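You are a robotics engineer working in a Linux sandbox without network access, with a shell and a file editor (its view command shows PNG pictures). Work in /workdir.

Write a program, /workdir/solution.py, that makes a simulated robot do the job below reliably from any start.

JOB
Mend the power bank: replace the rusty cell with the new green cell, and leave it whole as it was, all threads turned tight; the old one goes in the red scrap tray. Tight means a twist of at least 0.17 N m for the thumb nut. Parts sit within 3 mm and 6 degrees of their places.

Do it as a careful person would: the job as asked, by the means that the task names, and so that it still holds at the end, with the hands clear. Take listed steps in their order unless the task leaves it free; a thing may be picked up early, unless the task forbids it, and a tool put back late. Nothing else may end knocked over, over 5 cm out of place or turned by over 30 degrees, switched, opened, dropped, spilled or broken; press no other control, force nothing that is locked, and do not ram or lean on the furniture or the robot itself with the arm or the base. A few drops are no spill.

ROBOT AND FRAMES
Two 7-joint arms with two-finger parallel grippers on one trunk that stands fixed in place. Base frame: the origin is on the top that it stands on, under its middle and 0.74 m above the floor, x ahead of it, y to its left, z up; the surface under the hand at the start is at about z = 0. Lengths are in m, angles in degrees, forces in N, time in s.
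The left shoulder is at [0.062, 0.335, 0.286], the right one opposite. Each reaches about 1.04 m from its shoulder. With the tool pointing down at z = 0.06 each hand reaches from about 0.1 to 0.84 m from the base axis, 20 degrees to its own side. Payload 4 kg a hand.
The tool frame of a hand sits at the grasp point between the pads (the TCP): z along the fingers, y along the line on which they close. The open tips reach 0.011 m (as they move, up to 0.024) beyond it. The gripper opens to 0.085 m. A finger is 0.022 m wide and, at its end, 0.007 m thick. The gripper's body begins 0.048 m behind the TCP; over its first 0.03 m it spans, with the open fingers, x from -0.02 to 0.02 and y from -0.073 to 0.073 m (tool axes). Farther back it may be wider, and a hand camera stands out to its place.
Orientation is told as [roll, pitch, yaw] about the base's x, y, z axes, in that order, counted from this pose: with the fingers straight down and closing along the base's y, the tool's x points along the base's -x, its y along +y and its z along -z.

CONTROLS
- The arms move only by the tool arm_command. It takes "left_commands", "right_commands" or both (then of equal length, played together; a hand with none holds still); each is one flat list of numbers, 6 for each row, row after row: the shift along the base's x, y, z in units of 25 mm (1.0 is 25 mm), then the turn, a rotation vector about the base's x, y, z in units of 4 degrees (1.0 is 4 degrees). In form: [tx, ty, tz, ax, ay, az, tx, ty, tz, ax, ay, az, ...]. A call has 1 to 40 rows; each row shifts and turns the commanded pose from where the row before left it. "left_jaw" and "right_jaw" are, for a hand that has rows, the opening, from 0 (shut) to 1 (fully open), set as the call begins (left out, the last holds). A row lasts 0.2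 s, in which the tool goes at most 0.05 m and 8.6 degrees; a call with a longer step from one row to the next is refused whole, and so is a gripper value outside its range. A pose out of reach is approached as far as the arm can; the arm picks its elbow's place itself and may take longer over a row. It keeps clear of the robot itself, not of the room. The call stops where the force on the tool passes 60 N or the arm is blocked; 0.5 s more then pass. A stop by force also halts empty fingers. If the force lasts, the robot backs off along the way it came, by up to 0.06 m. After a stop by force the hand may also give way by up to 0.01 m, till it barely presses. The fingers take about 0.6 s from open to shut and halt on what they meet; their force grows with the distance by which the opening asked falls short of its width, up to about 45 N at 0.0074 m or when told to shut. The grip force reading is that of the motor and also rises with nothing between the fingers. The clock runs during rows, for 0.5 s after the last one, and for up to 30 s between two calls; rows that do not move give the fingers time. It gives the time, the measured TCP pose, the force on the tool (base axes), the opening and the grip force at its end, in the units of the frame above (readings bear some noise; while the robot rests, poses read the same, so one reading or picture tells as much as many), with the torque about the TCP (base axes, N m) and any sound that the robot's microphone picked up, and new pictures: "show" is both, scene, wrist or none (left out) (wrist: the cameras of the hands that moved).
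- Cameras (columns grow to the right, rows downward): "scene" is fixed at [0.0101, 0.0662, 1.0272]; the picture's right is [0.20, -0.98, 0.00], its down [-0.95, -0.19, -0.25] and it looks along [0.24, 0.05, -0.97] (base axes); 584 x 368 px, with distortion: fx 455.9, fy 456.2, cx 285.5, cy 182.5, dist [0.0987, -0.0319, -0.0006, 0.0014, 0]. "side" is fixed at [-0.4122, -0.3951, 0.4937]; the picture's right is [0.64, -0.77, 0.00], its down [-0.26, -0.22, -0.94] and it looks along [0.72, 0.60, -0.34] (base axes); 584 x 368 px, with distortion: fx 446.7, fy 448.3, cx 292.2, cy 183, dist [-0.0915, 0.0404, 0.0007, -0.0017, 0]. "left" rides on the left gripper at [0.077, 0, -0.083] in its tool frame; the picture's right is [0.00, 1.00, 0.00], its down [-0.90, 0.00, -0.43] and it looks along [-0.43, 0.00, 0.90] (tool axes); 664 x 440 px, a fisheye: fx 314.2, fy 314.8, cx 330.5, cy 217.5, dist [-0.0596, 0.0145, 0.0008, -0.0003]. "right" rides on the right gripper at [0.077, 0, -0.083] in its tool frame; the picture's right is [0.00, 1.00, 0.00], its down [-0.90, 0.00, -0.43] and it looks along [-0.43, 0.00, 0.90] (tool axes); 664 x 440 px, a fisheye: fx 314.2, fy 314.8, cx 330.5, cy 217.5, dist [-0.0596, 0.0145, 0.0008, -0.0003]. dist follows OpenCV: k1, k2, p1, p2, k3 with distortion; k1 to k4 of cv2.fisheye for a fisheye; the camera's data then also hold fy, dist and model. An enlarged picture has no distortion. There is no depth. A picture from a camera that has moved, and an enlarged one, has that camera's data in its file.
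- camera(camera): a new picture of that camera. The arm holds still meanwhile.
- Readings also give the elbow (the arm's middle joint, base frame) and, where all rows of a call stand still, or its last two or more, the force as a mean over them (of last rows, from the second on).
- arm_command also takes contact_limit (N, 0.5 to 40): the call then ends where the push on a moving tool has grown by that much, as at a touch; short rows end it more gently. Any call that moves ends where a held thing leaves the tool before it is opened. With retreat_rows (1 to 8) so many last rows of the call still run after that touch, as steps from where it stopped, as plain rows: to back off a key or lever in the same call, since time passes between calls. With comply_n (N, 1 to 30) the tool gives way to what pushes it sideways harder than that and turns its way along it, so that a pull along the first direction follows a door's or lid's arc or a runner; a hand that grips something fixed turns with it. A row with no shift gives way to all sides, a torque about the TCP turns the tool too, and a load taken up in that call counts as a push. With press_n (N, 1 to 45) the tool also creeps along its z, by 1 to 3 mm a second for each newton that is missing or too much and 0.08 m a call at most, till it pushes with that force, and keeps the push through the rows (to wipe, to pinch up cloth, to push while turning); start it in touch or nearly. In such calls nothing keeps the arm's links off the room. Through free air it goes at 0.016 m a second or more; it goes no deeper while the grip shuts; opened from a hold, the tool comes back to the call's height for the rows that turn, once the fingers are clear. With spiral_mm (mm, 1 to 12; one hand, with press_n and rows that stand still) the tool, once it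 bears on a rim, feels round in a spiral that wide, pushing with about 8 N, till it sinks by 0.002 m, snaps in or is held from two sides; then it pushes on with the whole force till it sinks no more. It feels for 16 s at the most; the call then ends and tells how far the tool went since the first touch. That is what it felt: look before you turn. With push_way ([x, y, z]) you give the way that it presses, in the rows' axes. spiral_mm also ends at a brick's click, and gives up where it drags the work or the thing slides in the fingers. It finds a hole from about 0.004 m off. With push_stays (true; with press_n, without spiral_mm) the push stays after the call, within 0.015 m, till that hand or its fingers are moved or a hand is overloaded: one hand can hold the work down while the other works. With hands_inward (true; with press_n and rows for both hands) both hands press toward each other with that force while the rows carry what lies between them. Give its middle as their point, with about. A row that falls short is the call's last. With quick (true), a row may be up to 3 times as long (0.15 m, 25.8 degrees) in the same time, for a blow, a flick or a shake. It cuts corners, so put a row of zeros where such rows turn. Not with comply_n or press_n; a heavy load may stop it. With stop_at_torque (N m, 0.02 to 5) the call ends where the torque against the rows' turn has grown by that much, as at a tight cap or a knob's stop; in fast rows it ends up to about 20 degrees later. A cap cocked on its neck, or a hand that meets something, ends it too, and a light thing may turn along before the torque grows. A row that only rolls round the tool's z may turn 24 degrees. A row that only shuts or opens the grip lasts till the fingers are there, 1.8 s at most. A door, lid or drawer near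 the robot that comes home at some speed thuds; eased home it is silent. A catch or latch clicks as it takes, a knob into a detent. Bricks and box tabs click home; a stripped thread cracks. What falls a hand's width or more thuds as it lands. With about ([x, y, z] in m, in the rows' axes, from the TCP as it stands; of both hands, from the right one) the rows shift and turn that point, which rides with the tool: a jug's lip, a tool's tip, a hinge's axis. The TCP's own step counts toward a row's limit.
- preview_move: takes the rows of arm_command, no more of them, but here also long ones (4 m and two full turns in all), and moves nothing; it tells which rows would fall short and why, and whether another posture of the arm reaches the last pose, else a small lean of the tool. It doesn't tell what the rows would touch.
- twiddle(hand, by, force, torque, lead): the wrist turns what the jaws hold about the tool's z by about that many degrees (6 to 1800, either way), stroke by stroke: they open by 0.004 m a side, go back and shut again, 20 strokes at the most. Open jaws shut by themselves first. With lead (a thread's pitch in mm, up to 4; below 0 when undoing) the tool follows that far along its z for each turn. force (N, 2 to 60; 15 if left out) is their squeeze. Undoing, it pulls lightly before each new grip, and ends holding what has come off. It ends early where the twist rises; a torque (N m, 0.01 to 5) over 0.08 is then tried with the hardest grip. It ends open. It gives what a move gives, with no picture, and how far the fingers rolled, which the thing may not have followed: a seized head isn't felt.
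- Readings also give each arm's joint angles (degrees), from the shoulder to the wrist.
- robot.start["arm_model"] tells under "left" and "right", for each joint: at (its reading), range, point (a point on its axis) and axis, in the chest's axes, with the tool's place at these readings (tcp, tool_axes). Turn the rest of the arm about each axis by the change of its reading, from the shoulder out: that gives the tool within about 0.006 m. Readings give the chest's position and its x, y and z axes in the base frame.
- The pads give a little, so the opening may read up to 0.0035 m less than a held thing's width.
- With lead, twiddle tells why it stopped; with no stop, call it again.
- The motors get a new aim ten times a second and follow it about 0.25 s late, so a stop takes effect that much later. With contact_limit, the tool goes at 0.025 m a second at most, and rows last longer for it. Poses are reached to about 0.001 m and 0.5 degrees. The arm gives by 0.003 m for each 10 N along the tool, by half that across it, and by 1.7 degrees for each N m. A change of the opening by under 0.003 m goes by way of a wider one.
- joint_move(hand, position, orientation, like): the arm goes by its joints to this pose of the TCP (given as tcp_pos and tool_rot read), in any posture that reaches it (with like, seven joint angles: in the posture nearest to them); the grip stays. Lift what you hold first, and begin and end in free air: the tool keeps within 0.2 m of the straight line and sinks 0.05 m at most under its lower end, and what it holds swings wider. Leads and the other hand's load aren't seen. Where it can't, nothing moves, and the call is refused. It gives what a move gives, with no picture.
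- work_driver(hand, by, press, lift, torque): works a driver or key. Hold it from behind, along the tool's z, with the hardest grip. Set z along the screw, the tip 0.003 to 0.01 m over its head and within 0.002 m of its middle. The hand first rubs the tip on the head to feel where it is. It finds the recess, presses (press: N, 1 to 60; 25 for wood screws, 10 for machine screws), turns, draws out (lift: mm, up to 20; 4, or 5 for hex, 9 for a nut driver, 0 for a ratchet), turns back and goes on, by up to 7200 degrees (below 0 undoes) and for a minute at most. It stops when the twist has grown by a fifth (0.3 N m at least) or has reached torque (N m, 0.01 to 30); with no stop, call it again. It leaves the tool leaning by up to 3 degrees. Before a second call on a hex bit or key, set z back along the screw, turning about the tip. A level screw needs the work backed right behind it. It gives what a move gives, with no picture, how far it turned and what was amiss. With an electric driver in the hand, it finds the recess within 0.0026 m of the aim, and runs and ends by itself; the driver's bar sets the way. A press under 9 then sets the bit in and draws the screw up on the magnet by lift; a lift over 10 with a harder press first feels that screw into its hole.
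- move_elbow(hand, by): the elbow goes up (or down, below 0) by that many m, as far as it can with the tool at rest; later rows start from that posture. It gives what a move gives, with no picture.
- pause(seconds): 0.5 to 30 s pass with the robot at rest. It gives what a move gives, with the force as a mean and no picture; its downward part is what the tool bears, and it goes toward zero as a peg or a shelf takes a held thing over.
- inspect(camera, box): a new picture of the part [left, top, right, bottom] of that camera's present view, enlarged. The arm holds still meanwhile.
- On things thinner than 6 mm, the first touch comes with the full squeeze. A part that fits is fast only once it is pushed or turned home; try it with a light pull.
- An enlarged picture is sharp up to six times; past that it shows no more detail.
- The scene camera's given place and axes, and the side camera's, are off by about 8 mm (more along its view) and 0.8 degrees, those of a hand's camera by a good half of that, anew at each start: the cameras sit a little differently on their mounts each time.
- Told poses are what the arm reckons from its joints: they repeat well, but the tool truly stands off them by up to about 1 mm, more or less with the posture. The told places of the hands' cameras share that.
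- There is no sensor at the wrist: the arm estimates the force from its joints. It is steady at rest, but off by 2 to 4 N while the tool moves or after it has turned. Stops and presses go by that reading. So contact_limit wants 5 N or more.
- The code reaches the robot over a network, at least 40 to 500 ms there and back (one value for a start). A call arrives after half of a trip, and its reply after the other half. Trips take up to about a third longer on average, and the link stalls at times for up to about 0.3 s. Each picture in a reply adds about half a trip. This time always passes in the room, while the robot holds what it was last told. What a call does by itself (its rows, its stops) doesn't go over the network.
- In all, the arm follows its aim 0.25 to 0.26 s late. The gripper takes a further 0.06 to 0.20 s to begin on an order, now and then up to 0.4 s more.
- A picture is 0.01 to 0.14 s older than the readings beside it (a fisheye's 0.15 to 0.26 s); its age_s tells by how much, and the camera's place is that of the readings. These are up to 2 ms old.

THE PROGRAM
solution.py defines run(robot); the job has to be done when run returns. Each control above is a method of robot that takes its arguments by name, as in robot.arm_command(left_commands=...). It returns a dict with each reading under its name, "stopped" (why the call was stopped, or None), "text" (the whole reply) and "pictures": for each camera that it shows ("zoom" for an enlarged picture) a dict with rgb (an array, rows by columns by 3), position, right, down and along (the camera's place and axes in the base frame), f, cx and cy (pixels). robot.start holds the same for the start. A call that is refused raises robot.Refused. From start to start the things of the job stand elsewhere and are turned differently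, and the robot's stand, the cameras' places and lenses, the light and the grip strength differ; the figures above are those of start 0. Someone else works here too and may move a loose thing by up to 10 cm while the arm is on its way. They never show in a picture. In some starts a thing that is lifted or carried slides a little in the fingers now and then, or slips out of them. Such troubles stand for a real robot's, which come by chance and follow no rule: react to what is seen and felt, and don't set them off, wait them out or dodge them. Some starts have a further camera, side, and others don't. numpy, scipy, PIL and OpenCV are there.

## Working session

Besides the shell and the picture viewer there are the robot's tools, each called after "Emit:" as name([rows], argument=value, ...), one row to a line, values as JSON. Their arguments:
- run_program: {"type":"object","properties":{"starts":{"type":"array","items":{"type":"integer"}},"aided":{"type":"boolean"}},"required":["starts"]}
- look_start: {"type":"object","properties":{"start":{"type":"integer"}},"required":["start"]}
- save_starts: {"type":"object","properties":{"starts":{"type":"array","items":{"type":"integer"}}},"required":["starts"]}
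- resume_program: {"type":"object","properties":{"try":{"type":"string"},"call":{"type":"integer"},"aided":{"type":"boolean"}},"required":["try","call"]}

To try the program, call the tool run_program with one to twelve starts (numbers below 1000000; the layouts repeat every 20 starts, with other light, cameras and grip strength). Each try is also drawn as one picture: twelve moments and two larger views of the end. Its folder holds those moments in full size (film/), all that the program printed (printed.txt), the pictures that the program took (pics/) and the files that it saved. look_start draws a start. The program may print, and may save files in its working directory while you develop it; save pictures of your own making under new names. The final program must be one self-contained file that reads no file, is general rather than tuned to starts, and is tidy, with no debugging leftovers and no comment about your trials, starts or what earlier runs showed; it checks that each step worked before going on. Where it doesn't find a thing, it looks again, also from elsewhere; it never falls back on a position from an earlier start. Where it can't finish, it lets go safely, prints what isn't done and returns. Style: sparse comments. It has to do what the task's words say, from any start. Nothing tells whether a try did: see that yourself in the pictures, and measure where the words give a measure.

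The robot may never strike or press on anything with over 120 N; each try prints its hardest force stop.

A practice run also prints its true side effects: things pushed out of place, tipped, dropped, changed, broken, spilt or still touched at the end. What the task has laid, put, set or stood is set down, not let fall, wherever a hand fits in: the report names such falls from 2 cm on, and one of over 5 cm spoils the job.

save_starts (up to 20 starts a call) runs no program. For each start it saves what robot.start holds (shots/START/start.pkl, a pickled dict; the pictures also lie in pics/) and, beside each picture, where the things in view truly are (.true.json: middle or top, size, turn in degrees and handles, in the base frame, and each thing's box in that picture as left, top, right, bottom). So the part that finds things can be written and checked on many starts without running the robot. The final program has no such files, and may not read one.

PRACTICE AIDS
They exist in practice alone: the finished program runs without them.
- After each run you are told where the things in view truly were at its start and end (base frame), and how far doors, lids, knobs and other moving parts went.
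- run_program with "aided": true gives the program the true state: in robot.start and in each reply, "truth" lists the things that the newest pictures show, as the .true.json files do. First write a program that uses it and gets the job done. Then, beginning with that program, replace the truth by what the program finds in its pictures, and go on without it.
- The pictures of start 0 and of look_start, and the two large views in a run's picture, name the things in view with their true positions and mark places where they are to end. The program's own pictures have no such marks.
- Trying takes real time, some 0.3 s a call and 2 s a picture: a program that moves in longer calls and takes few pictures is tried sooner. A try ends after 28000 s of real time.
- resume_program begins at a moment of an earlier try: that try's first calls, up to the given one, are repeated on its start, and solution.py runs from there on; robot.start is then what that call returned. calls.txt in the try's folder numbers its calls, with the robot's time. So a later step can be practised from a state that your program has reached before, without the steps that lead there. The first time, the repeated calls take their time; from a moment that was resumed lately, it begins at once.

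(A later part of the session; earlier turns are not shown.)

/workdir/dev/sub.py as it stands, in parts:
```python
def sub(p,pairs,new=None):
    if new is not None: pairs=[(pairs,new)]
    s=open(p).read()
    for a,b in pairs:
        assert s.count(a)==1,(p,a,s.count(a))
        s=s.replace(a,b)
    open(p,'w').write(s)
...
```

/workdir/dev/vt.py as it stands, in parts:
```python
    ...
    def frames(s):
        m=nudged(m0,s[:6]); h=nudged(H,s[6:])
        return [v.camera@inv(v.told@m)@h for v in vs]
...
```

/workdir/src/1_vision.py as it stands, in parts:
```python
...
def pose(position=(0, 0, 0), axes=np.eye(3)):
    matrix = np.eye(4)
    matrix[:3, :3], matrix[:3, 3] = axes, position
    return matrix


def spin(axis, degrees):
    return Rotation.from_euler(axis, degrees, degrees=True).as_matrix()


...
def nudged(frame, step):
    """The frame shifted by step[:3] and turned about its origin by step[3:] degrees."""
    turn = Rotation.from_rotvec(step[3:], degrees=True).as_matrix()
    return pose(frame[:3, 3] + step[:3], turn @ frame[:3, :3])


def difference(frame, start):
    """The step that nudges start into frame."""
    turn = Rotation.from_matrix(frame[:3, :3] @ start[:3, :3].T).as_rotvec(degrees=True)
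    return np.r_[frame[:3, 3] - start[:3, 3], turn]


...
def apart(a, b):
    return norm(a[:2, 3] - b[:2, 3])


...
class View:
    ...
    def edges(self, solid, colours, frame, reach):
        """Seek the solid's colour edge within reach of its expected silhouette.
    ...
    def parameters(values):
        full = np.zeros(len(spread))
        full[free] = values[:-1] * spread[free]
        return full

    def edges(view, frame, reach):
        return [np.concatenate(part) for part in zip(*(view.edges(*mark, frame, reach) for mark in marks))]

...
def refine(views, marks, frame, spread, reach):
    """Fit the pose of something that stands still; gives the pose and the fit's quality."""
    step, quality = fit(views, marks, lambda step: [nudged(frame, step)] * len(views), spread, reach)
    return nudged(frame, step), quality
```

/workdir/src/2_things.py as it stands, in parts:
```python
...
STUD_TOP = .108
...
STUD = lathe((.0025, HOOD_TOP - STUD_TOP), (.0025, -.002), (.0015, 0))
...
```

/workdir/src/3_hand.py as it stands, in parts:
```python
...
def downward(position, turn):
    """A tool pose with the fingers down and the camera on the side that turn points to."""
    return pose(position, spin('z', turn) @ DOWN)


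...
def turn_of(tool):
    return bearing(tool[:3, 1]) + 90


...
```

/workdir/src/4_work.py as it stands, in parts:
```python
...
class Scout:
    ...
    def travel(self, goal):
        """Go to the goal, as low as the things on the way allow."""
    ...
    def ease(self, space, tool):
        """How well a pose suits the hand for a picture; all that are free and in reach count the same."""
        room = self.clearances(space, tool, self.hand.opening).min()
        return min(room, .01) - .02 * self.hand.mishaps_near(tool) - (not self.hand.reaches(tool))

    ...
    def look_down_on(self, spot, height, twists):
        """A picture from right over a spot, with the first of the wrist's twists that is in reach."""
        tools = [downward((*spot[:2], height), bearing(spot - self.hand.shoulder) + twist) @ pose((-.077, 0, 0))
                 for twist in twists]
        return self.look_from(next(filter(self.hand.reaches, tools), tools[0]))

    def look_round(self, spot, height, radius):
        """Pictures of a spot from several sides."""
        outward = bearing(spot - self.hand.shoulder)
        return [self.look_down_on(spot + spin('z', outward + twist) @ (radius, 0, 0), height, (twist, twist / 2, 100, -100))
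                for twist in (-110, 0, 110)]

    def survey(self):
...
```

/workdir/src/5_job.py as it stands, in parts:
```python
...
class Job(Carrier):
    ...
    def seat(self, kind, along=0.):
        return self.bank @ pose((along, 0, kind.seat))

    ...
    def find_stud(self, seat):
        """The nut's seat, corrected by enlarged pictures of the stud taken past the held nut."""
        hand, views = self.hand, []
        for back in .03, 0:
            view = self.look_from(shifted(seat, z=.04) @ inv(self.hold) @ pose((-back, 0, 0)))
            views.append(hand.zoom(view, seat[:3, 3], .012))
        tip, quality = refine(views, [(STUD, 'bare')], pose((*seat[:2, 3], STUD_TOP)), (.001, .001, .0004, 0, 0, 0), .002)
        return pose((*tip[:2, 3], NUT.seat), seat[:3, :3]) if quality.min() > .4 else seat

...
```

```bash
cd /workdir && cat src/3_hand.py
```

```text
# ---------------------------------------------------------------- the hands

DOWN = np.diag([1., -1., -1.])
SAFE_HEIGHT = .39
REST = np.zeros(6)

# Balls (x, y, z, radius) that cover knuckles, wrist and cameras, in the tool frame.
BODY_BALLS = np.array([(0, .046, -.06, .025), (0, -.046, -.06, .025),
                       (0, 0, -.09, .04), (0, 0, -.14, .045), (0, 0, -.2, .05), (0, 0, -.26, .05),
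                       (.075, 0, -.095, .032), (.06, .028, -.152, .022), (.06, -.028, -.152, .022)])


def downward(position, turn):
    """A tool pose with the fingers down and the camera on the side that turn points to."""
    return pose(position, spin('z', turn) @ DOWN)


def backed(tool, distance):
    return tool @ pose((0, 0, -distance))


def lean_of(tool):
    return 180 - tilt(tool)


def turn_of(tool):
    return bearing(tool[:3, 1]) + 90


def lean_vector(tool):
    """The tool's lean as a rotation vector in its own frame."""
    return difference(inv(downward(tool[:3, 3], turn_of(tool))) @ tool, pose())[3:]


def tips_above(tool, floor, opening=0.):
    """The pose raised as far as keeps the fingertips over that height."""
    tips = box((-.011, .011), (-.012, .012), [.0237 - 21 * opening ** 3])
    return shifted(tool, z=max(floor - apply(tool, tips)[:, 2].min(), 0))


def steps_along(poses):
    return [difference(after, before) for before, after in zip(poses, poses[1:])]


def finger_balls(opening):
    half = opening / 2
    finger = np.array([(0, half + .003, .013, .011), (0, half + .006, -.006, .014), (0, half + .014, -.028, .018)])
    return np.vstack([finger, finger * (1, -1, 1, 1)])


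class Hand:
    def __init__(self, robot, side):
        self.robot, self.side = robot, side
        self.reading = robot.start
        model = robot.start['arm_model'][side]
        self.shoulder = np.add(model['point'][1], robot.start['chest position'])
        self.outside = np.sign(self.shoulder[1])
        self.upper_arm, self.forearm, self.length = norm(np.diff([*model['point'][1::2], model['tcp']], axis=0), axis=1)
        self.sense = -np.sign(np.dot(model['axis'][6], model['tool_axes'][2]))
        self.eye = Eye()
        self.parked = False
        self.held_width = None
        self.mishaps = []

    def call(self, control, **arguments):
        self.reading = getattr(self.robot, control)(**arguments)
        if self.held_width and not self.holding:
            raise Trouble('the load slipped out of the fingers')
        return self.reading['stopped']

    def read(self, name):
        return self.reading[f'{self.side}_{name}']

    @property
    def tool(self):
        axes = Rotation.from_euler('xyz', self.read('tool_rot'), degrees=True).as_matrix()
        return pose(self.read('tcp_pos'), axes @ spin('z', 180) @ DOWN)

    @property
    def opening(self):
        return self.read('grip_width')

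    @property
    def holding(self):
        return self.held_width and self.opening > self.held_width - .006

    def wrist(self, tool):
        return tool[:3, 3] - self.length * tool[:3, 2] - self.shoulder

    def forearm_axes(self, tool):
        """The forearm's axes at that pose with the elbow up: along it, to its left, and over it."""
        wrist = self.wrist(tool)
        cosine = (self.forearm ** 2 + wrist @ wrist - self.upper_arm ** 2) / (2 * self.forearm * norm(wrist))
        dip = np.degrees(np.arccos(np.clip(cosine, -1, 1)) - np.arcsin(wrist[2] / norm(wrist)))
        return spin('z', bearing(wrist)) @ spin('y', min(dip, 80))

    def twist(self, tool):
        """About the angle that the last joint takes at that pose."""
        return bearing(self.forearm_axes(tool)[:, 0] @ tool[:3, :3])

    def skew(self, tool):
        """The part of the twist that is due to the tool's lean."""
        return wrap(self.twist(tool) - turn_of(tool) + bearing(tool[:3, 3] - self.shoulder))

    @property
    def winding(self):
        """The present twist, counted on past a half turn."""
        joint = self.sense * self.read('joint angles')[6]
        return joint + wrap(self.twist(self.tool) - joint)

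    def reaches(self, tool):
        """Whether the arm gets to that pose with its wrist neither flipped nor bent too far."""
        wrist = self.wrist(tool)
        ahead, aside, over = tool[:3, 2] @ self.forearm_axes(tool)
        return .262 < norm(wrist) < .715 and norm(wrist[:2]) > .17 and ahead > -.34 and over < abs(aside) / 4

    def raised(self, tool, height):
        """The pose at that height at least, moved to or from the shoulder as far as the arm's reach asks."""
        tool = shifted(tool, z=max(height - tool[2, 3], 0))
        outward = spin('z', bearing(self.wrist(tool)))[:, 0]
        options = (shifted(tool, *outward * step * .005) for step in sorted(range(-50, 51), key=abs))
        return next(filter(self.reaches, options), tool)

    def way_up(self, tool, height):
        """The turning points of the way to that height: straight up as far as the arm reaches, then aslant."""
        top = self.raised(tool, height)
        if apart(top, tool) < .015:
            return [top]
        rises = (shifted(tool, z=rise) for rise in np.arange(height - tool[2, 3], 0, -.01))
        return [next(filter(self.reaches, rises), tool), top]

    def mishaps_near(self, tool):
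        return sum(np.exp(-(norm(difference(tool, bad)[3:]) / 15) ** 2) for bad in self.mishaps if apart(tool, bad) < .08)

    def gets_to(self, tool):
        """Whether the arm can come down to that pose without meeting the rest of the robot."""
        hover = backed(tool, .07)
        way = self.route(self.raised(hover, .15), .05, self.raised(self.tool, .15))
        return 'fall short' not in self.robot.preview_move(**self.commands(steps_along(
            [self.tool, *way[::2], hover, tool])))['text']

    def look(self):
        picture = self.robot.camera(camera=self.side)['pictures'][self.side]
        return View(picture, self.eye, self.tool, self.opening)

    def zoom(self, view, point, radius):
        half = max(radius * view.focal[0] / norm(point - view.camera[:3, 3]), 56)
        centre = np.clip(view.project(point), half, np.array(view.clear.shape[::-1]) - half)
        window = [int(value) for value in (*(centre - half), *(centre + half))]
        picture = self.robot.inspect(camera=self.side, box=window)['pictures']['zoom']
        return View(picture, self.eye, self.tool, self.opening)

    def commands(self, steps):
        return {f'{self.side}_commands': (np.array(steps) / [.025, .025, .025, 4, 4, 4]).ravel().tolist()}

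    def send(self, steps, **options):
        """Play steps (shift in m, turn in degrees); gives why the arm stopped, if it did."""
        for first in range(0, len(steps), 40):
            if self.call('arm_command', **self.commands(steps[first:first + 40]), **options):
                break
        return self.reading['stopped']

    def jaws(self, opening):
        self.held_width = None
        self.send([REST] * 2, **{f'{self.side}_jaw': min(opening / .085, 1.)})

    def route(self, goal, pace, start=None):
        """Poses on the way to the goal; far ways bend round the shoulder, and wide turns are made upright."""
        start = self.tool if start is None else start
        near, far = [end[:3, 3] - self.shoulder for end in (start, goal)]
        sweep = wrap(bearing(far) - bearing(near))
        turn = wrap(turn_of(goal) - turn_of(start))
        winding = self.winding + turn - sweep + self.skew(goal) - self.skew(self.tool)
        if abs(winding) > max(185, abs(self.winding) + 15):
            turn -= 360 * np.sign(winding)
        shift = spin('z', -sweep) @ far - near
        length = norm(shift) + abs(np.radians(sweep)) * max(norm(near[:2]), norm(far[:2]))
        stages = [np.r_[share, lean_vector(end)] for share, end in enumerate((start, goal))]
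        if abs(turn - sweep) > 30 and max(lean_of(start), lean_of(goal)) > 20:
            stages[1:1] = [stage * (1, 0, 0, 0) for stage in stages]
        stops = stages[:1]
        for stage in stages[1:]:
            share, *lean = stage - stops[-1]
            count = int(np.ceil(max(share * length / pace, (share * abs(turn) + norm(lean)) / 8, 1)))
            stops += list(np.linspace(stops[-1], stage, count + 1)[1:])
        return [downward(self.shoulder + spin('z', sweep * share) @ (near + shift * share), turn_of(start) + turn * share)
                @ nudged(pose(), [0, 0, 0, *lean]) for share, *lean in stops]

    def steps_to(self, goal, pace):
        return steps_along(self.route(goal, pace)) + [REST] * 2

    def swing(self, steps):
        """Play steps that change the tool's lean a few at a time, so that the elbow does not sink with it."""
        for first in range(0, len(steps), 3):
            if stopped := self.send(steps[first:first + 3]):
                return stopped
            self.call('move_elbow', hand=self.side, by=.3)

    def error(self, goal):
        miss = difference(goal, self.tool)
        return norm(miss[:3]) + norm(miss[3:]) / 1000

    def move(self, goal, pace=.04, within=.004):
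        """Move through free air; an arm that cannot get there comes back."""
        start = self.tool
        for attempt in range(3):
            if attempt == 2:
                self.call('move_elbow', hand=self.side, by=.3)
            steps = self.steps_to(goal, pace)
            leaning = max(lean_of(start), lean_of(goal)) > 20 and norm(difference(goal, self.tool)[3:]) > 15
            if stopped := self.swing(steps) if leaning else self.send(steps):
                self.mishaps.append(goal)
                raise Trouble(f'the {self.side} arm stopped: {stopped}')
            if self.error(goal) < within:
                return
            if norm(self.read('contact_force')) > 9:
                self.send([-step for step in steps[::-1]])
                break
        else:
            self.send(self.steps_to(start, pace))
        self.mishaps.append(goal)
        raise Shortfall(f'the {self.side} arm fell short')

    def align(self, goal):
        """Come to the goal finely; always from above, so that the joints' play lies one way."""
        self.move(goal, .02)
        hop = np.array([0, 0, .004, 0, 0, 0])
        for _ in range(3):
            miss = difference(goal, self.tool)
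            if norm(miss[:2]) < .0004 and norm(miss[3:]) < .4:
                return
            self.send([hop + miss * .7, REST, -hop, REST])

    def touch(self, goal, force, pace=.005):
        """Move until the goal is reached or the tool meets something; gives why it stopped."""
        return self.send(self.steps_to(goal, pace), contact_limit=force)

    def lift(self, height, pace=.04):
        if height > self.tool[2, 3] + .002:
            for goal in self.way_up(self.tool, height):
                self.move(goal, pace, .008)

    def roll(self, degrees):
        """Turn about the fingers' axis, anticlockwise as seen from above."""
        count = int(np.ceil(abs(degrees) / 20))
        if stopped := self.send([np.r_[0, 0, 0, -self.tool[:3, 2] * degrees / count]] * count):
            raise Trouble(f'the {self.side} wrist stopped: {stopped}')

    def unwind(self):
        """Undo a flip or a full turn of the wrist."""
        if self.read('joint angles')[5] < -10:
            with suppress(Shortfall):
                self.lift(SAFE_HEIGHT)
            heading = bearing(self.tool[:3, 3] - self.shoulder)
            self.call('joint_move', hand=self.side, position=self.tucked(heading)[:3, 3].tolist(),
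                      orientation=[0, 0, wrap(heading + 180)], like=[-self.outside * heading, 0, 0, 90, 0, 90, 0])
        elif abs(self.winding) > 200:
            self.lift(BANK_TOP + .035, .015)
            self.roll(-self.winding)

    def tucked(self, heading):
        return downward(self.shoulder + spin('z', heading) @ (.21, 0, .44 - self.shoulder[2]), heading)

    def tuck(self, heading):
        """Swing high and close round the shoulder to that heading."""
        self.unwind()
        with suppress(Shortfall):
            self.lift(SAFE_HEIGHT)
        for angle in bearing(self.tool[:3, 3] - self.shoulder), heading:
            self.move(self.tucked(angle), within=.03)

    def park(self):
        if not self.parked:
            self.tuck(100 * self.outside)
            self.parked = True

    def wake(self):
        if self.parked:
            self.tuck(-30 * self.outside)
            self.parked = False
```

```bash
cd /workdir && cat src/1_vision.py src/2_things.py
```

```text
"""Mend the power bank: open it, swap the rusty cell for the new one, close it again."""
from contextlib import suppress
from dataclasses import dataclass, field, replace
from functools import cached_property
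from itertools import product

import cv2
import numpy as np
from numpy.linalg import inv, norm
from scipy import ndimage, optimize
from scipy.spatial.transform import Rotation


class Trouble(Exception):
    """A step did not work."""


class Shortfall(Trouble):
    """An arm did not get as far as it was told to."""


# ---------------------------------------------------------------- geometry

def pose(position=(0, 0, 0), axes=np.eye(3)):
    matrix = np.eye(4)
    matrix[:3, :3], matrix[:3, 3] = axes, position
    return matrix


def spin(axis, degrees):
    return Rotation.from_euler(axis, degrees, degrees=True).as_matrix()


def apply(frame, points):
    return np.asarray(points) @ frame[:3, :3].T + frame[:3, 3]


def shifted(frame, x=0., y=0., z=0.):
    return pose((x, y, z)) @ frame


def nudged(frame, step):
    """The frame shifted by step[:3] and turned about its origin by step[3:] degrees."""
    turn = Rotation.from_rotvec(step[3:], degrees=True).as_matrix()
    return pose(frame[:3, 3] + step[:3], turn @ frame[:3, :3])


def difference(frame, start):
    """The step that nudges start into frame."""
    turn = Rotation.from_matrix(frame[:3, :3] @ start[:3, :3].T).as_rotvec(degrees=True)
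    return np.r_[frame[:3, 3] - start[:3, 3], turn]


def wrap(degrees, period=360):
    return (degrees + period / 2) % period - period / 2


def bearing(vector):
    return np.degrees(np.arctan2(vector[1], vector[0]))


def tilt(frame):
    return np.degrees(np.arccos(np.clip(frame[2, 2], -1, 1)))


def apart(a, b):
    return norm(a[:2, 3] - b[:2, 3])


def box(xs, ys, zs):
    return np.array([(x, y, z) for x in xs for y in ys for z in zs])


def block(length, width, height):
    return box(*[(-size / 2, size / 2) for size in (length, width, height)])


def lathe(*profile):
    """Corners of a round solid, from (radius, height) pairs."""
    angles = np.linspace(0, 2 * np.pi, 36, endpoint=False)
    return np.array([(r * np.cos(a), r * np.sin(a), z) for r, z in profile for a in angles])


def ramp(value, zero, one):
    return np.clip((value - zero) / (one - zero), 0, 1)


# ---------------------------------------------------------------- pictures

TABLE_TINT = np.exp([-.4, 0, -.3])

# Soft colour classes; r and b are log ratios to green, light is relative to the table.
COLOURS = {
    'table': lambda r, b, light: ramp(np.hypot(r + .4, b + .3), .15, .09),
    'yellow': lambda r, b, light: ramp(b, -.3, -.5) * ramp(r, -.15, 0) * ramp(r + b / 3, .25, .15),
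    'blue': lambda r, b, light: ramp(b, .15, .3) * ramp(r, -.15, -.3),
    'red': lambda r, b, light: ramp(r, .35, .55) * ramp(b, -.7, -.5),
    'green': lambda r, b, light: ramp(r, -.6, -.8) * ramp(b, -.15, -.3),
    'rust': lambda r, b, light: ramp(r, .1, .3) * ramp(b + r / 4, -.1, -.25),
    'tarnished': lambda r, b, light: ramp(b - .15 * r, -.31, -.41) * ramp(r, .75, .55),
    'white': lambda r, b, light: ramp(np.hypot(r, b), .35, .22) * ramp(light, .6, .85),
    'black': lambda r, b, light: (ramp(np.hypot(r, b), .4, .25) * ramp(light, 1., .7)
                                  + ramp(light - .15 * ramp(r, -.33, -.22), .26, .18)),
    'dark': lambda r, b, light: ramp(light, .42, .3),
    'grey': lambda r, b, light: ramp(r, -.4, -.2),
    'bare': lambda r, b, light: ramp(b, -.7, -.35),
}


def finger_solids(opening):
    """Convex pieces that cover the gripper, in the tool frame."""
    inner = opening / 2 - .001
    pad = box((-.012, .012), (inner, inner + .0105), (-.016, .025))
    root = box((-.0145, .0145), (inner + .001, inner + .019), (-.03, .006))
    knuckle = box((-.021, .021), (.008, .064), (-.07, -.056))
    link = np.vstack([box((-.021, .021), (inner + .001, inner + .024), (-.03, -.012)), knuckle])
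    palm = box((-.022, .022), (-.04, .04), (-.075, -.047))
    return [palm] + [piece * (1, side, 1) for piece in (pad, root, link) for side in (1, -1)]


@dataclass
class Eye:
    """What has been learnt about a hand camera."""
    table: np.ndarray = None
    mount: np.ndarray = field(default_factory=pose)
    calibrated: bool = False


class View:
    """A hand camera's picture, with the camera's pose and lens."""

    def __init__(self, picture, eye, tool, opening):
        self.eye, self.tool = eye, tool
        axes = np.column_stack([picture[key] for key in ('right', 'down', 'along')])
        self.told = pose(picture['position'], Rotation.from_matrix(axes).as_matrix())
        self.focal = np.array([picture['f'], picture.get('fy', picture['f'])])
        self.centre = np.array([picture['cx'], picture['cy']])
        self.bend = picture['dist'] if picture.get('model') == 'fisheye' else None
        self.noise = 1 if self.bend is not None else 2
        self.rgb = cv2.GaussianBlur(picture['rgb'].astype(np.float32), (0, 0), .7)
        self.scores = {}
        self.clear = np.ones(self.rgb.shape[:2], np.uint8)
        if self.bend is not None:
            rim = self.clear.shape[1] // 2 - 10
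            self.clear = cv2.circle(self.clear * 0, self.centre.astype(int), rim, 1, -1)
        for piece in finger_solids(opening):
            self.cover(piece, tool)
        if eye.table is None:
            eye.table = self.table_colour()

    @property
    def camera(self):
        return self.told @ self.eye.mount

    def pixels(self, local):
        """Pixels of points given in the camera's frame."""
        side = np.hypot(local[..., 0], local[..., 1]) + 1e-12
        if self.bend is None:
            radius = side / np.maximum(local[..., 2], 1e-3)
        else:
            angle = np.minimum(np.arctan2(side, local[..., 2]), 1.4)
            radius = angle * np.polyval([*self.bend[::-1], 1], angle ** 2)
        return local[..., :2] * (radius / side)[..., None] * self.focal + self.centre

    def project(self, points):
        return self.pixels(apply(inv(self.camera), points))

    def on_plane(self, pixel, height):
        """The point at that height that a pixel of a whole picture shows."""
        flat = (pixel - self.centre) / self.focal
        angle = radius = norm(flat) + 1e-9
        for _ in range(8):
            angle = radius / np.polyval([*self.bend[::-1], 1], angle ** 2)
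        ray = self.camera[:3, :3] @ [*flat / radius * np.sin(angle), np.cos(angle)]
        return self.camera[:3, 3] + ray * (height - self.camera[2, 3]) / min(ray[2], -1e-3)

    def outline(self, solid, frame):
        """Points round the silhouette of a convex solid, in the solid's own frame."""
        local = apply(inv(self.camera) @ frame, solid)
        flat = local[:, :2] / np.maximum(local[:, 2:], 1e-3)
        order = cv2.convexHull(flat.astype(np.float32), returnPoints=False).ravel()
        order = np.r_[order, order[0]]
        run = np.r_[0, np.cumsum(norm(np.diff(self.pixels(local[order]), axis=0), axis=1))]
        stops = np.linspace(0, run[-1], int(np.clip(run[-1] / 3, 24, 160)), endpoint=False)
        return np.column_stack([np.interp(stops, run, column) for column in solid[order].T])

    def silhouette(self, solid, frame):
        return self.project(apply(frame, self.outline(solid, frame))).astype(np.float32)

    def cover(self, solid, frame):
        """Disregard the pixels that this solid takes up."""
        cv2.fillPoly(self.clear, [self.silhouette(solid, frame).round().astype(np.int32)], 0)

    def table_colour(self):
        seen = self.rgb[self.clear > 0]
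        greenish = seen[(seen[:, 1] > 1.15 * seen[:, 0]) & (seen[:, 1] > 1.03 * seen[:, 2])]
        if len(greenish) < .05 * len(seen):
            raise Trouble('the table is not in view')
        return np.median(greenish / greenish[:, 1:2], axis=0) * np.median(greenish[:, 1])

    @cached_property
    def shades(self):
        level = self.rgb / self.eye.table * TABLE_TINT
        red, green, blue = np.log(level + .02).transpose(2, 0, 1)
        return red - green, blue - green, level.mean(axis=2) / TABLE_TINT.mean()

    def score(self, colours):
        """How much each pixel looks like one of the named colours, from 0 to 1."""
        if colours not in self.scores:
            layers = [COLOURS[name](*self.shades) for name in colours.split()]
            self.scores[colours] = np.minimum(sum(layers), 1).astype(np.float32)
        return self.scores[colours]

    def share(self, colours, points):
        """The mean score at those of the points that are in plain view."""
        pixels = self.project(points)
        seen = sample(self.clear, pixels) > 0
        return sample(self.score(colours), pixels)[seen].mean() if seen.any() else np.nan

    def contrast(self, face):
        """How much the middle of a round face differs from the ring round it; None if it is out of view."""
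        rings = [self.project(apply(face, lathe((radius, 0)))) for radius in (.0014, .0063)]
        if not sample(self.clear, rings[0]).all():
            return None
        inner, outer = [np.log(sample(self.rgb, ring) + 3) for ring in rings]
        return np.percentile(norm(inner - np.median(outer, axis=0), axis=1), 65)

    def edges(self, solid, colours, frame, reach):
        """Seek the solid's colour edge within reach of its expected silhouette.

        Gives the outline points whose edge was found, the edge pixels, their normals,
        and which points were in plain view."""
        points = self.outline(solid, frame)
        pixels = self.project(apply(frame, points))
        normals = (np.roll(pixels, -1, 0) - np.roll(pixels, 1, 0))[:, ::-1] * (1, -1)
        normals /= norm(normals, axis=1, keepdims=True) + 1e-9
        normals *= np.sign(np.sum(normals * (pixels - pixels.mean(0))))
        span = max(2., reach * self.focal[0] / norm(frame[:3, 3] - self.camera[:3, 3]))
        steps = np.arange(-np.ceil(span) - 4, np.ceil(span) + 4.1, .5)
        lines = pixels[:, None] + steps[:, None] * normals[:, None]
        clear = ndimage.minimum_filter1d(sample(self.clear, lines), 9, axis=1) > 0
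        fall = ndimage.correlate1d(sample(self.score(colours), lines), [1] * 5 + [0] * 3 + [-1] * 5, axis=1) / 5
        fall = fall * clear * (abs(steps) <= span)
        best = np.argmax(fall - .2 * abs(steps) / span, axis=1)
        found = fall[np.arange(len(best)), best] > .4
        slope = np.sum(np.gradient(sample(self.rgb, lines), axis=1) ** 2, axis=2)
        offset = steps[best]
        for _ in range(3):
            weight = slope * np.exp(-(steps - offset[:, None]) ** 2 / 4.5) + 1e-9
            offset = weight @ steps / weight.sum(axis=1)
        edge = pixels + offset[:, None] * normals
        return points[found], edge[found], normals[found], clear[:, len(steps) // 2] | found


def sample(image, pixels):
    pixels = np.atleast_2d(pixels).astype(np.float32)
    flat = pixels.reshape(-1, pixels.shape[-2], 2)
    values = cv2.remap(image, flat, None, cv2.INTER_LINEAR)
    return values.reshape(pixels.shape[:-1] + image.shape[2:])


def fit(views, marks, frames, spread, reach):
    """Fit parameters, with a Gaussian prior round zero, to the edges of marks (solid, colours).

    frames(parameters) gives the marks' pose for each view. Returns the parameters and,
    for each view, the share of the visible outline that the fit explains."""
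    spread = np.asarray(spread, float)
    free = spread > 0
    values = np.zeros(free.sum() + 1)

    def parameters(values):
        full = np.zeros(len(spread))
        full[free] = values[:-1] * spread[free]
        return full

    def edges(view, frame, reach):
        return [np.concatenate(part) for part in zip(*(view.edges(*mark, frame, reach) for mark in marks))]

    def misses(values):
        """Distances to the edges, in units of their noise; the last value swells the whole outline."""
        return [np.sum((view.project(apply(frame, points)) - edge) * normals, axis=1) / view.noise + values[-1] * .4
                for view, frame, (points, edge, normals, _) in zip(views, frames(parameters(values)), found)]

    def cost(values, slack):
        miss = np.concatenate(misses(values))
        return np.r_[miss / np.sqrt(1 + abs(miss) / slack), values]

    for share, slack in (1, 3), (.6, 2), (.3, 1), (0, .4), (0, .4):
        found = [edges(view, frame, max(reach * share, .0012)) for view, frame in zip(views, frames(parameters(values)))]
        if sum(len(points) for points, *_ in found) < 8:
            return parameters(values), np.zeros(len(views))
        values = optimize.least_squares(cost, values, args=(slack,), method='lm', xtol=1e-4, ftol=1e-4).x
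    return parameters(values), np.array([np.sum(abs(miss) < 1.2) / max(visible.sum(), 12)
                                         for miss, (*_, visible) in zip(misses(values), found)])


def refine(views, marks, frame, spread, reach):
    """Fit the pose of something that stands still; gives the pose and the fit's quality."""
    step, quality = fit(views, marks, lambda step: [nudged(frame, step)] * len(views), spread, reach)
    return nudged(frame, step), quality


# ---------------------------------------------------------------- the things of the job

STUD_OFFSET = .068
STUD_TOP = .108
CELL_PITCH = .0225
CASE_TOP = .052
CELL_TOP = .081
HOOD_TOP = .0985
BANK_TOP = .112
TRAY_FLOOR = .004
THREAD_PITCH_MM = .8
GAPE = .017

UPRIGHT, LYING = np.eye(3), spin('y', 90)


@dataclass(frozen=True, eq=False)
class Kind:
    solid: np.ndarray
    colours: str
    seat: float = 0.      # height of its middle in the bank
    rise: float = 0.      # height of the TCP over its middle when gripped
    pivot: float = 0.     # height over its middle of the point that a leaning hand aims at
    span: tuple = ()      # size of the part that is gripped
    spots: tuple = ()     # holes or buttons that tell which way round it lies
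    round: bool = False
    foot: float = 0.      # how far it reaches below its solid

    @property
    def size(self):
        return norm(self.solid, axis=1).max()

    @property
    def marks(self):
        return [(self.solid, self.colours)]

    def width(self, grip):
        return norm(grip[:3, 1] * self.span)

    def opening(self, grip):
        return self.width(grip) + GAPE


HOOD = Kind(block(.16, .044, .0465), 'yellow', seat=.07525, rise=.022, span=(.16, .044, .0465),
            spots=((STUD_OFFSET, 0, .02325), (-STUD_OFFSET, 0, .02325)))
BOARD = Kind(block(.148, .028, .002), 'blue', seat=.083, rise=.026, pivot=.006, span=(.03, .016, 0), foot=.001)
NUT = Kind(lathe((.0124, -.0065), (.0124, .0055), (.0114, .0065)), 'black', seat=.105, rise=.0195,
           span=(.0245, .0245, .013), spots=((0, 0, -.0065),), round=True)
CELL = Kind(lathe((.0092, -.0325), (.0092, .0305), (.0085, .0315)), 'green white', seat=.0485, rise=.034, pivot=.021,
            span=(.018, .018, .065), spots=((0, 0, .0315),), round=True)
RUSTY = replace(CELL, colours='tarnished', spots=())
TRAY = Kind(block(.119, .089, .024), 'red')
RING = lathe((.0079, 0))
HELD_CELL = [(lathe((.0091, -.0325), (.0091, -.005)), 'green'), (RING + (0, 0, .0315), 'grey')]
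HELD_MARKS = {CELL: HELD_CELL, RUSTY: HELD_CELL, NUT: [(NUT.solid, 'black dark')]}
STUD = lathe((.0025, HOOD_TOP - STUD_TOP), (.0025, -.002), (.0015, 0))


@dataclass(eq=False)
class Thing:
    name: str
    kind: Kind
    pose: np.ndarray = None
    settled: bool = True  # known to rest squarely
    detour: float = 30.   # cost of one more change of grip; it grows, so that these come to an end

    @property
    def corners(self):
        return apply(self.pose, self.kind.solid)

    @property
    def top(self):
        return self.corners[:, 2].max()

    @property
    def bottom(self):
        return self.corners[:, 2].min()


@dataclass(order=True)
class Find:
    merit: float
    quality: float = field(compare=False)
    pose: np.ndarray = field(compare=False)
    square: bool = field(compare=False)  # rests squarely on the table


def resting_height(kind, axes=UPRIGHT):
    return kind.foot - (kind.solid @ axes[2]).min()


def facing_as(frame, thing):
    """Of the thing's like headings at that pose, the one nearest to that which it had."""
    turn = 0 if thing.pose is None else bearing(thing.pose[:3, 0] @ frame[:3, :3])
    return frame @ pose(axes=spin('z', turn if thing.kind.round else turn - wrap(turn, 180)))


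def blobs(view, colours):
    """Hulls of the patches of the first colour, alone and with the other colours that adjoin them."""
    main = colours.split()[0]
    for names in {main, colours}:
        mask = (view.score(names) > .5) * view.clear
        mask = cv2.morphologyEx(mask, cv2.MORPH_CLOSE, np.ones((5, 5), np.uint8))
        for contour in cv2.findContours(mask, cv2.RETR_EXTERNAL, cv2.CHAIN_APPROX_NONE)[0]:
            hull = cv2.convexHull(contour).astype(np.float32)
            if cv2.contourArea(hull) > 25 and sample(view.score(main), contour[:, 0]).mean() > .15:
                yield hull


def middle(polygon):
    moments = cv2.moments(polygon)
    return np.array([moments['m10'], moments['m01']]) / moments['m00']


def sightings(view, kind, axes, height):
    """Yield (likeness, pose) for blobs that look like the kind, posed so at that height."""
    upright_and_round = kind.round and abs(axes[2, 2]) > .9
    for hull in blobs(view, kind.colours):
        area, spot = cv2.contourArea(hull), view.on_plane(middle(hull), height)
        if norm(spot[:2]) > .8 or spot[0] < -.03:
            continue
        matches = []
        for turn in [0] if upright_and_round else range(0, 180, 10):
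            frame = pose(spot, spin('z', turn) @ axes)
            shape = cv2.convexHull(view.silhouette(kind.solid, frame))
            size = cv2.contourArea(shape)
            if not area / 4 < size < area * 4:
                break
            common = cv2.intersectConvexConvex(hull, shape)[0]
            matches.append((common / (area + size - common), frame, shape))
        if matches:
            overlap, frame, shape = max(matches, key=lambda match: match[0])
            around = middle(shape) + (shape[:, 0] - middle(shape)) * 1.5
            setting = sample(view.score('table red'), around).mean()
            if overlap > .45 and (setting > .3 or height > .04):
                yield overlap + setting / 2, frame


# ---------------------------------------------------------------- the room

class Room:
    """Upper bounds for the height of what stands on the table, on a grid.

    A line of sight that ends on bare table shows that nothing stands in its way."""

    STEP = .01
    CORNER = np.array([-.15, -.75, 0])
    SHAPE = (95, 151, 46)
    TALLEST = .34

    def __init__(self):
        self.height = np.full(self.SHAPE[:2], self.TALLEST)
        self.points = np.moveaxis(np.indices(self.SHAPE), 0, -1) * self.STEP + self.CORNER

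    def carve(self, view):
        patches, _ = ndimage.label((cv2.blur(view.score('table'), (5, 5)) > .8) * view.clear)
        bare = ((patches > 0) & (np.bincount(patches.ravel())[patches] > 4000)).astype(np.float32)
        for points in np.moveaxis(self.points[:, :, :int(self.TALLEST / self.STEP):2], 2, 0):
            level = points[0, 0, 2]
            open_to_view = sample(bare, view.project(points)) > .5
            self.height[open_to_view & (self.height > level)] = level

    def footprint(self, corners, margin):
        cells = (corners[:, 1::-1] - self.CORNER[1::-1]) / self.STEP
        hull = (cv2.convexHull(cells.astype(np.float32)) * 16).astype(np.int32)
        inside = cv2.fillConvexPoly(np.zeros(self.SHAPE[:2], np.uint8), hull, 1, shift=4)
        return ndimage.distance_transform_edt(inside == 0, self.STEP) <= margin

    def cap(self, corners, margin, height):
        self.height[self.footprint(corners, margin) & (self.height > height)] = height

    def fill(self, corners, height):
        self.height[self.footprint(corners, 0) & (self.height < height)] = height

    def space(self, solids):
        """A function that gives points' distance to the nearest obstacle, these solids included."""
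        height = self.height.copy()
        for corners in solids:
            inside = self.footprint(corners, 0)
            height[inside] = np.maximum(height[inside], corners[:, 2].max())
        filled = (self.points[..., 2] < height[..., None] + self.STEP / 2) & (height[..., None] > 0)
        distance = ndimage.distance_transform_edt(~filled, self.STEP)
        return lambda points: ndimage.map_coordinates(
            distance, np.moveaxis((points - self.CORNER) / self.STEP, -1, 0), order=1, mode='nearest')
```

```bash
cd /workdir && cat dev/build.py dev/sub.py; ls dev runs | head -120
```

```text
#!/usr/bin/env python3
"""build.py [final] | [from=runs/X:idx] [until=N] [exp=file]"""
import sys,glob,pickle,base64,zlib,subprocess,os
os.chdir('/workdir')
a=dict(x.split('=') if '=' in x else (x,1) for x in sys.argv[1:])
s=''.join(open(f).read() for f in sorted(glob.glob('src/[1-9]_*.py')))
if 'final' not in a:
    s+=open('dev/harness.py').read()
    if 'from' in a:
        d,i=a['from'].split(':'); raw=open(f'{d}/state_{i}.pkl','rb').read(); st=pickle.loads(raw)
        s+=f"import base64 as _b,zlib as _z\n_STATE=_pk.loads(_z.decompress(_b.b64decode({base64.b64encode(zlib.compress(raw))!r})))\n"
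        L=[l.split() for l in open(d+'/calls.txt')]
        print('resume',d,'n',st['n'],'t',st['time'],[' '.join(l[:4]) for l in L if l[0].isdigit() and abs(float(l[1])-st['time'])<.25])
    if 'until' in a: s+=f"_UNTIL={a['until']}\n"
    if 'hazard' in a: s+=f"_HAZARD={a['hazard']}; _SEED={a.get('seed',0)}; _MAXSLIPS={a.get('slips',4)}\n"
    if 'exp' in a: s+=open(a['exp']).read()
open('solution.py','w').write(s)
subprocess.run([sys.executable,'-c','import solution'],check=True); print(s.count('\n'),'lines')
def sub(p,pairs,new=None):
    if new is not None: pairs=[(pairs,new)]
    s=open(p).read()
    for a,b in pairs:
        assert s.count(a)==1,(p,a,s.count(a))
        s=s.replace(a,b)
    open(p,'w').write(s)
def between(p,a,b,new):
    s=open(p).read()
    assert s.count(a)==1,(p,a,s.count(a))
    i=s.index(a); j=s.index(b,i+1) if b else len(s)
    open(p,'w').write(s[:i]+new+s[j:])
dev:
base.py
build.py
exp
harness.py
log.py
mont.py
moved.py
off.py
old_4_job.py
post.py
src_021
src_024
src_030
sub.py
vt.py

runs:
002_start0
003_start0
004_start0
004_start3
004_start5
005_start13
005_start19
005_start3
005_start6
006_start3
007_start3
008_start3
009_start3
010_start3
012_start0
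012_start12
012_start14
012_start15
012_start17
012_start21
012_start3
012_start9
013_start3
014_start0
014_start12
014_start14
014_start15
014_start17
014_start3
015_start3
016_start1
016_start3
017_start1
018_start3
019_start3
020_start1
021_start0
021_start10
021_start12
021_start14
021_start15
021_start17
021_start18
021_start2
021_start3
021_start4
021_start5
021_start9
022_start0
022_start11
022_start13
022_start14
022_start16
022_start19
022_start4
022_start5
022_start6
022_start7
022_start8
022_start9
023_start0
024_start40
024_start41
024_start42
024_start43
024_start47
024_start50
024_start52
024_start54
024_start55
024_start57
024_start58
024_start59
025_start57
026_start41
027_start55
028_start47
029_start57
030_start100
030_start101
030_start102
030_start103
030_start104
030_start105
030_start106
030_start107
030_start108
030_start109
030_start110
030_start111
031_start102
032_start102
033_start102
034_start112
034_start113
034_start114
034_start115
034_start116
034_start117
034_start118
034_start119
034_start120
```

```bash
cd /workdir && cp -r src dev/src_035 && python3 - <<'E'
import sys; sys.path.insert(0,'dev')
from sub import sub
sub('src/1_vision.py',"""        found = [edges(view, frame, max(reach * share, .0012)) for view, frame in zip(views, frames(parameters(values)))]
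""","""        within = max(reach * share, .0012)
        found = [edges(view, frame, within) for view, frame in zip(views, frames(parameters(values)))]
""")
sub('src/3_hand.py',[("""        return sum(np.exp(-(norm(difference(tool, bad)[3:]) / 15) ** 2) for bad in self.mishaps if apart(tool, bad) < .08)
""","""        turns = [norm(difference(tool, bad)[3:]) for bad in self.mishaps if apart(tool, bad) < .08]
        return sum(np.exp(-(turn / 15) ** 2) for turn in turns)
"""),
("""        return [downward(self.shoulder + spin('z', sweep * share) @ (near + shift * share), turn_of(start) + turn * share)
                @ nudged(pose(), [0, 0, 0, *lean]) for share, *lean in stops]
""","""        heading = turn_of(start)
        return [downward(self.shoulder + spin('z', sweep * share) @ (near + shift * share), heading + turn * share)
                @ nudged(pose(), [0, 0, 0, *lean]) for share, *lean in stops]
""")])
sub('src/4_work.py',[("""        with suppress(Shortfall):
            self.travel(max(options, key=lambda option: self.ease(space, option) - norm(difference(option, tool)[:3]) / 4))
""","""        best = max(options, key=lambda option: self.ease(space, option) - norm(difference(option, tool)[:3]) / 4)
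        with suppress(Shortfall):
            self.travel(best)
"""),
("""        return [self.look_down_on(spot + spin('z', outward + twist) @ (radius, 0, 0), height, (twist, twist / 2, 100, -100))
                for twist in (-110, 0, 110)]
""","""        stations = {twist: spot + spin('z', outward + twist) @ (radius, 0, 0) for twist in (-110, 0, 110)}
        return [self.look_down_on(over, height, (twist, twist / 2, 100, -100)) for twist, over in stations.items()]
""")])
sub('src/5_job.py',"""        tip, quality = refine(views, [(STUD, 'bare')], pose((*seat[:2, 3], STUD_TOP)), (.001, .001, .0004, 0, 0, 0), .002)
""","""        expected = pose((*seat[:2, 3], STUD_TOP))
        tip, quality = refine(views, [(STUD, 'bare')], expected, (.001, .001, .0004, 0, 0, 0), .002)
""")
E
awk 'length>120 {print FILENAME":"FNR": "$0}' src/*.py; python3 dev/build.py final
```

```text
1604 lines
```

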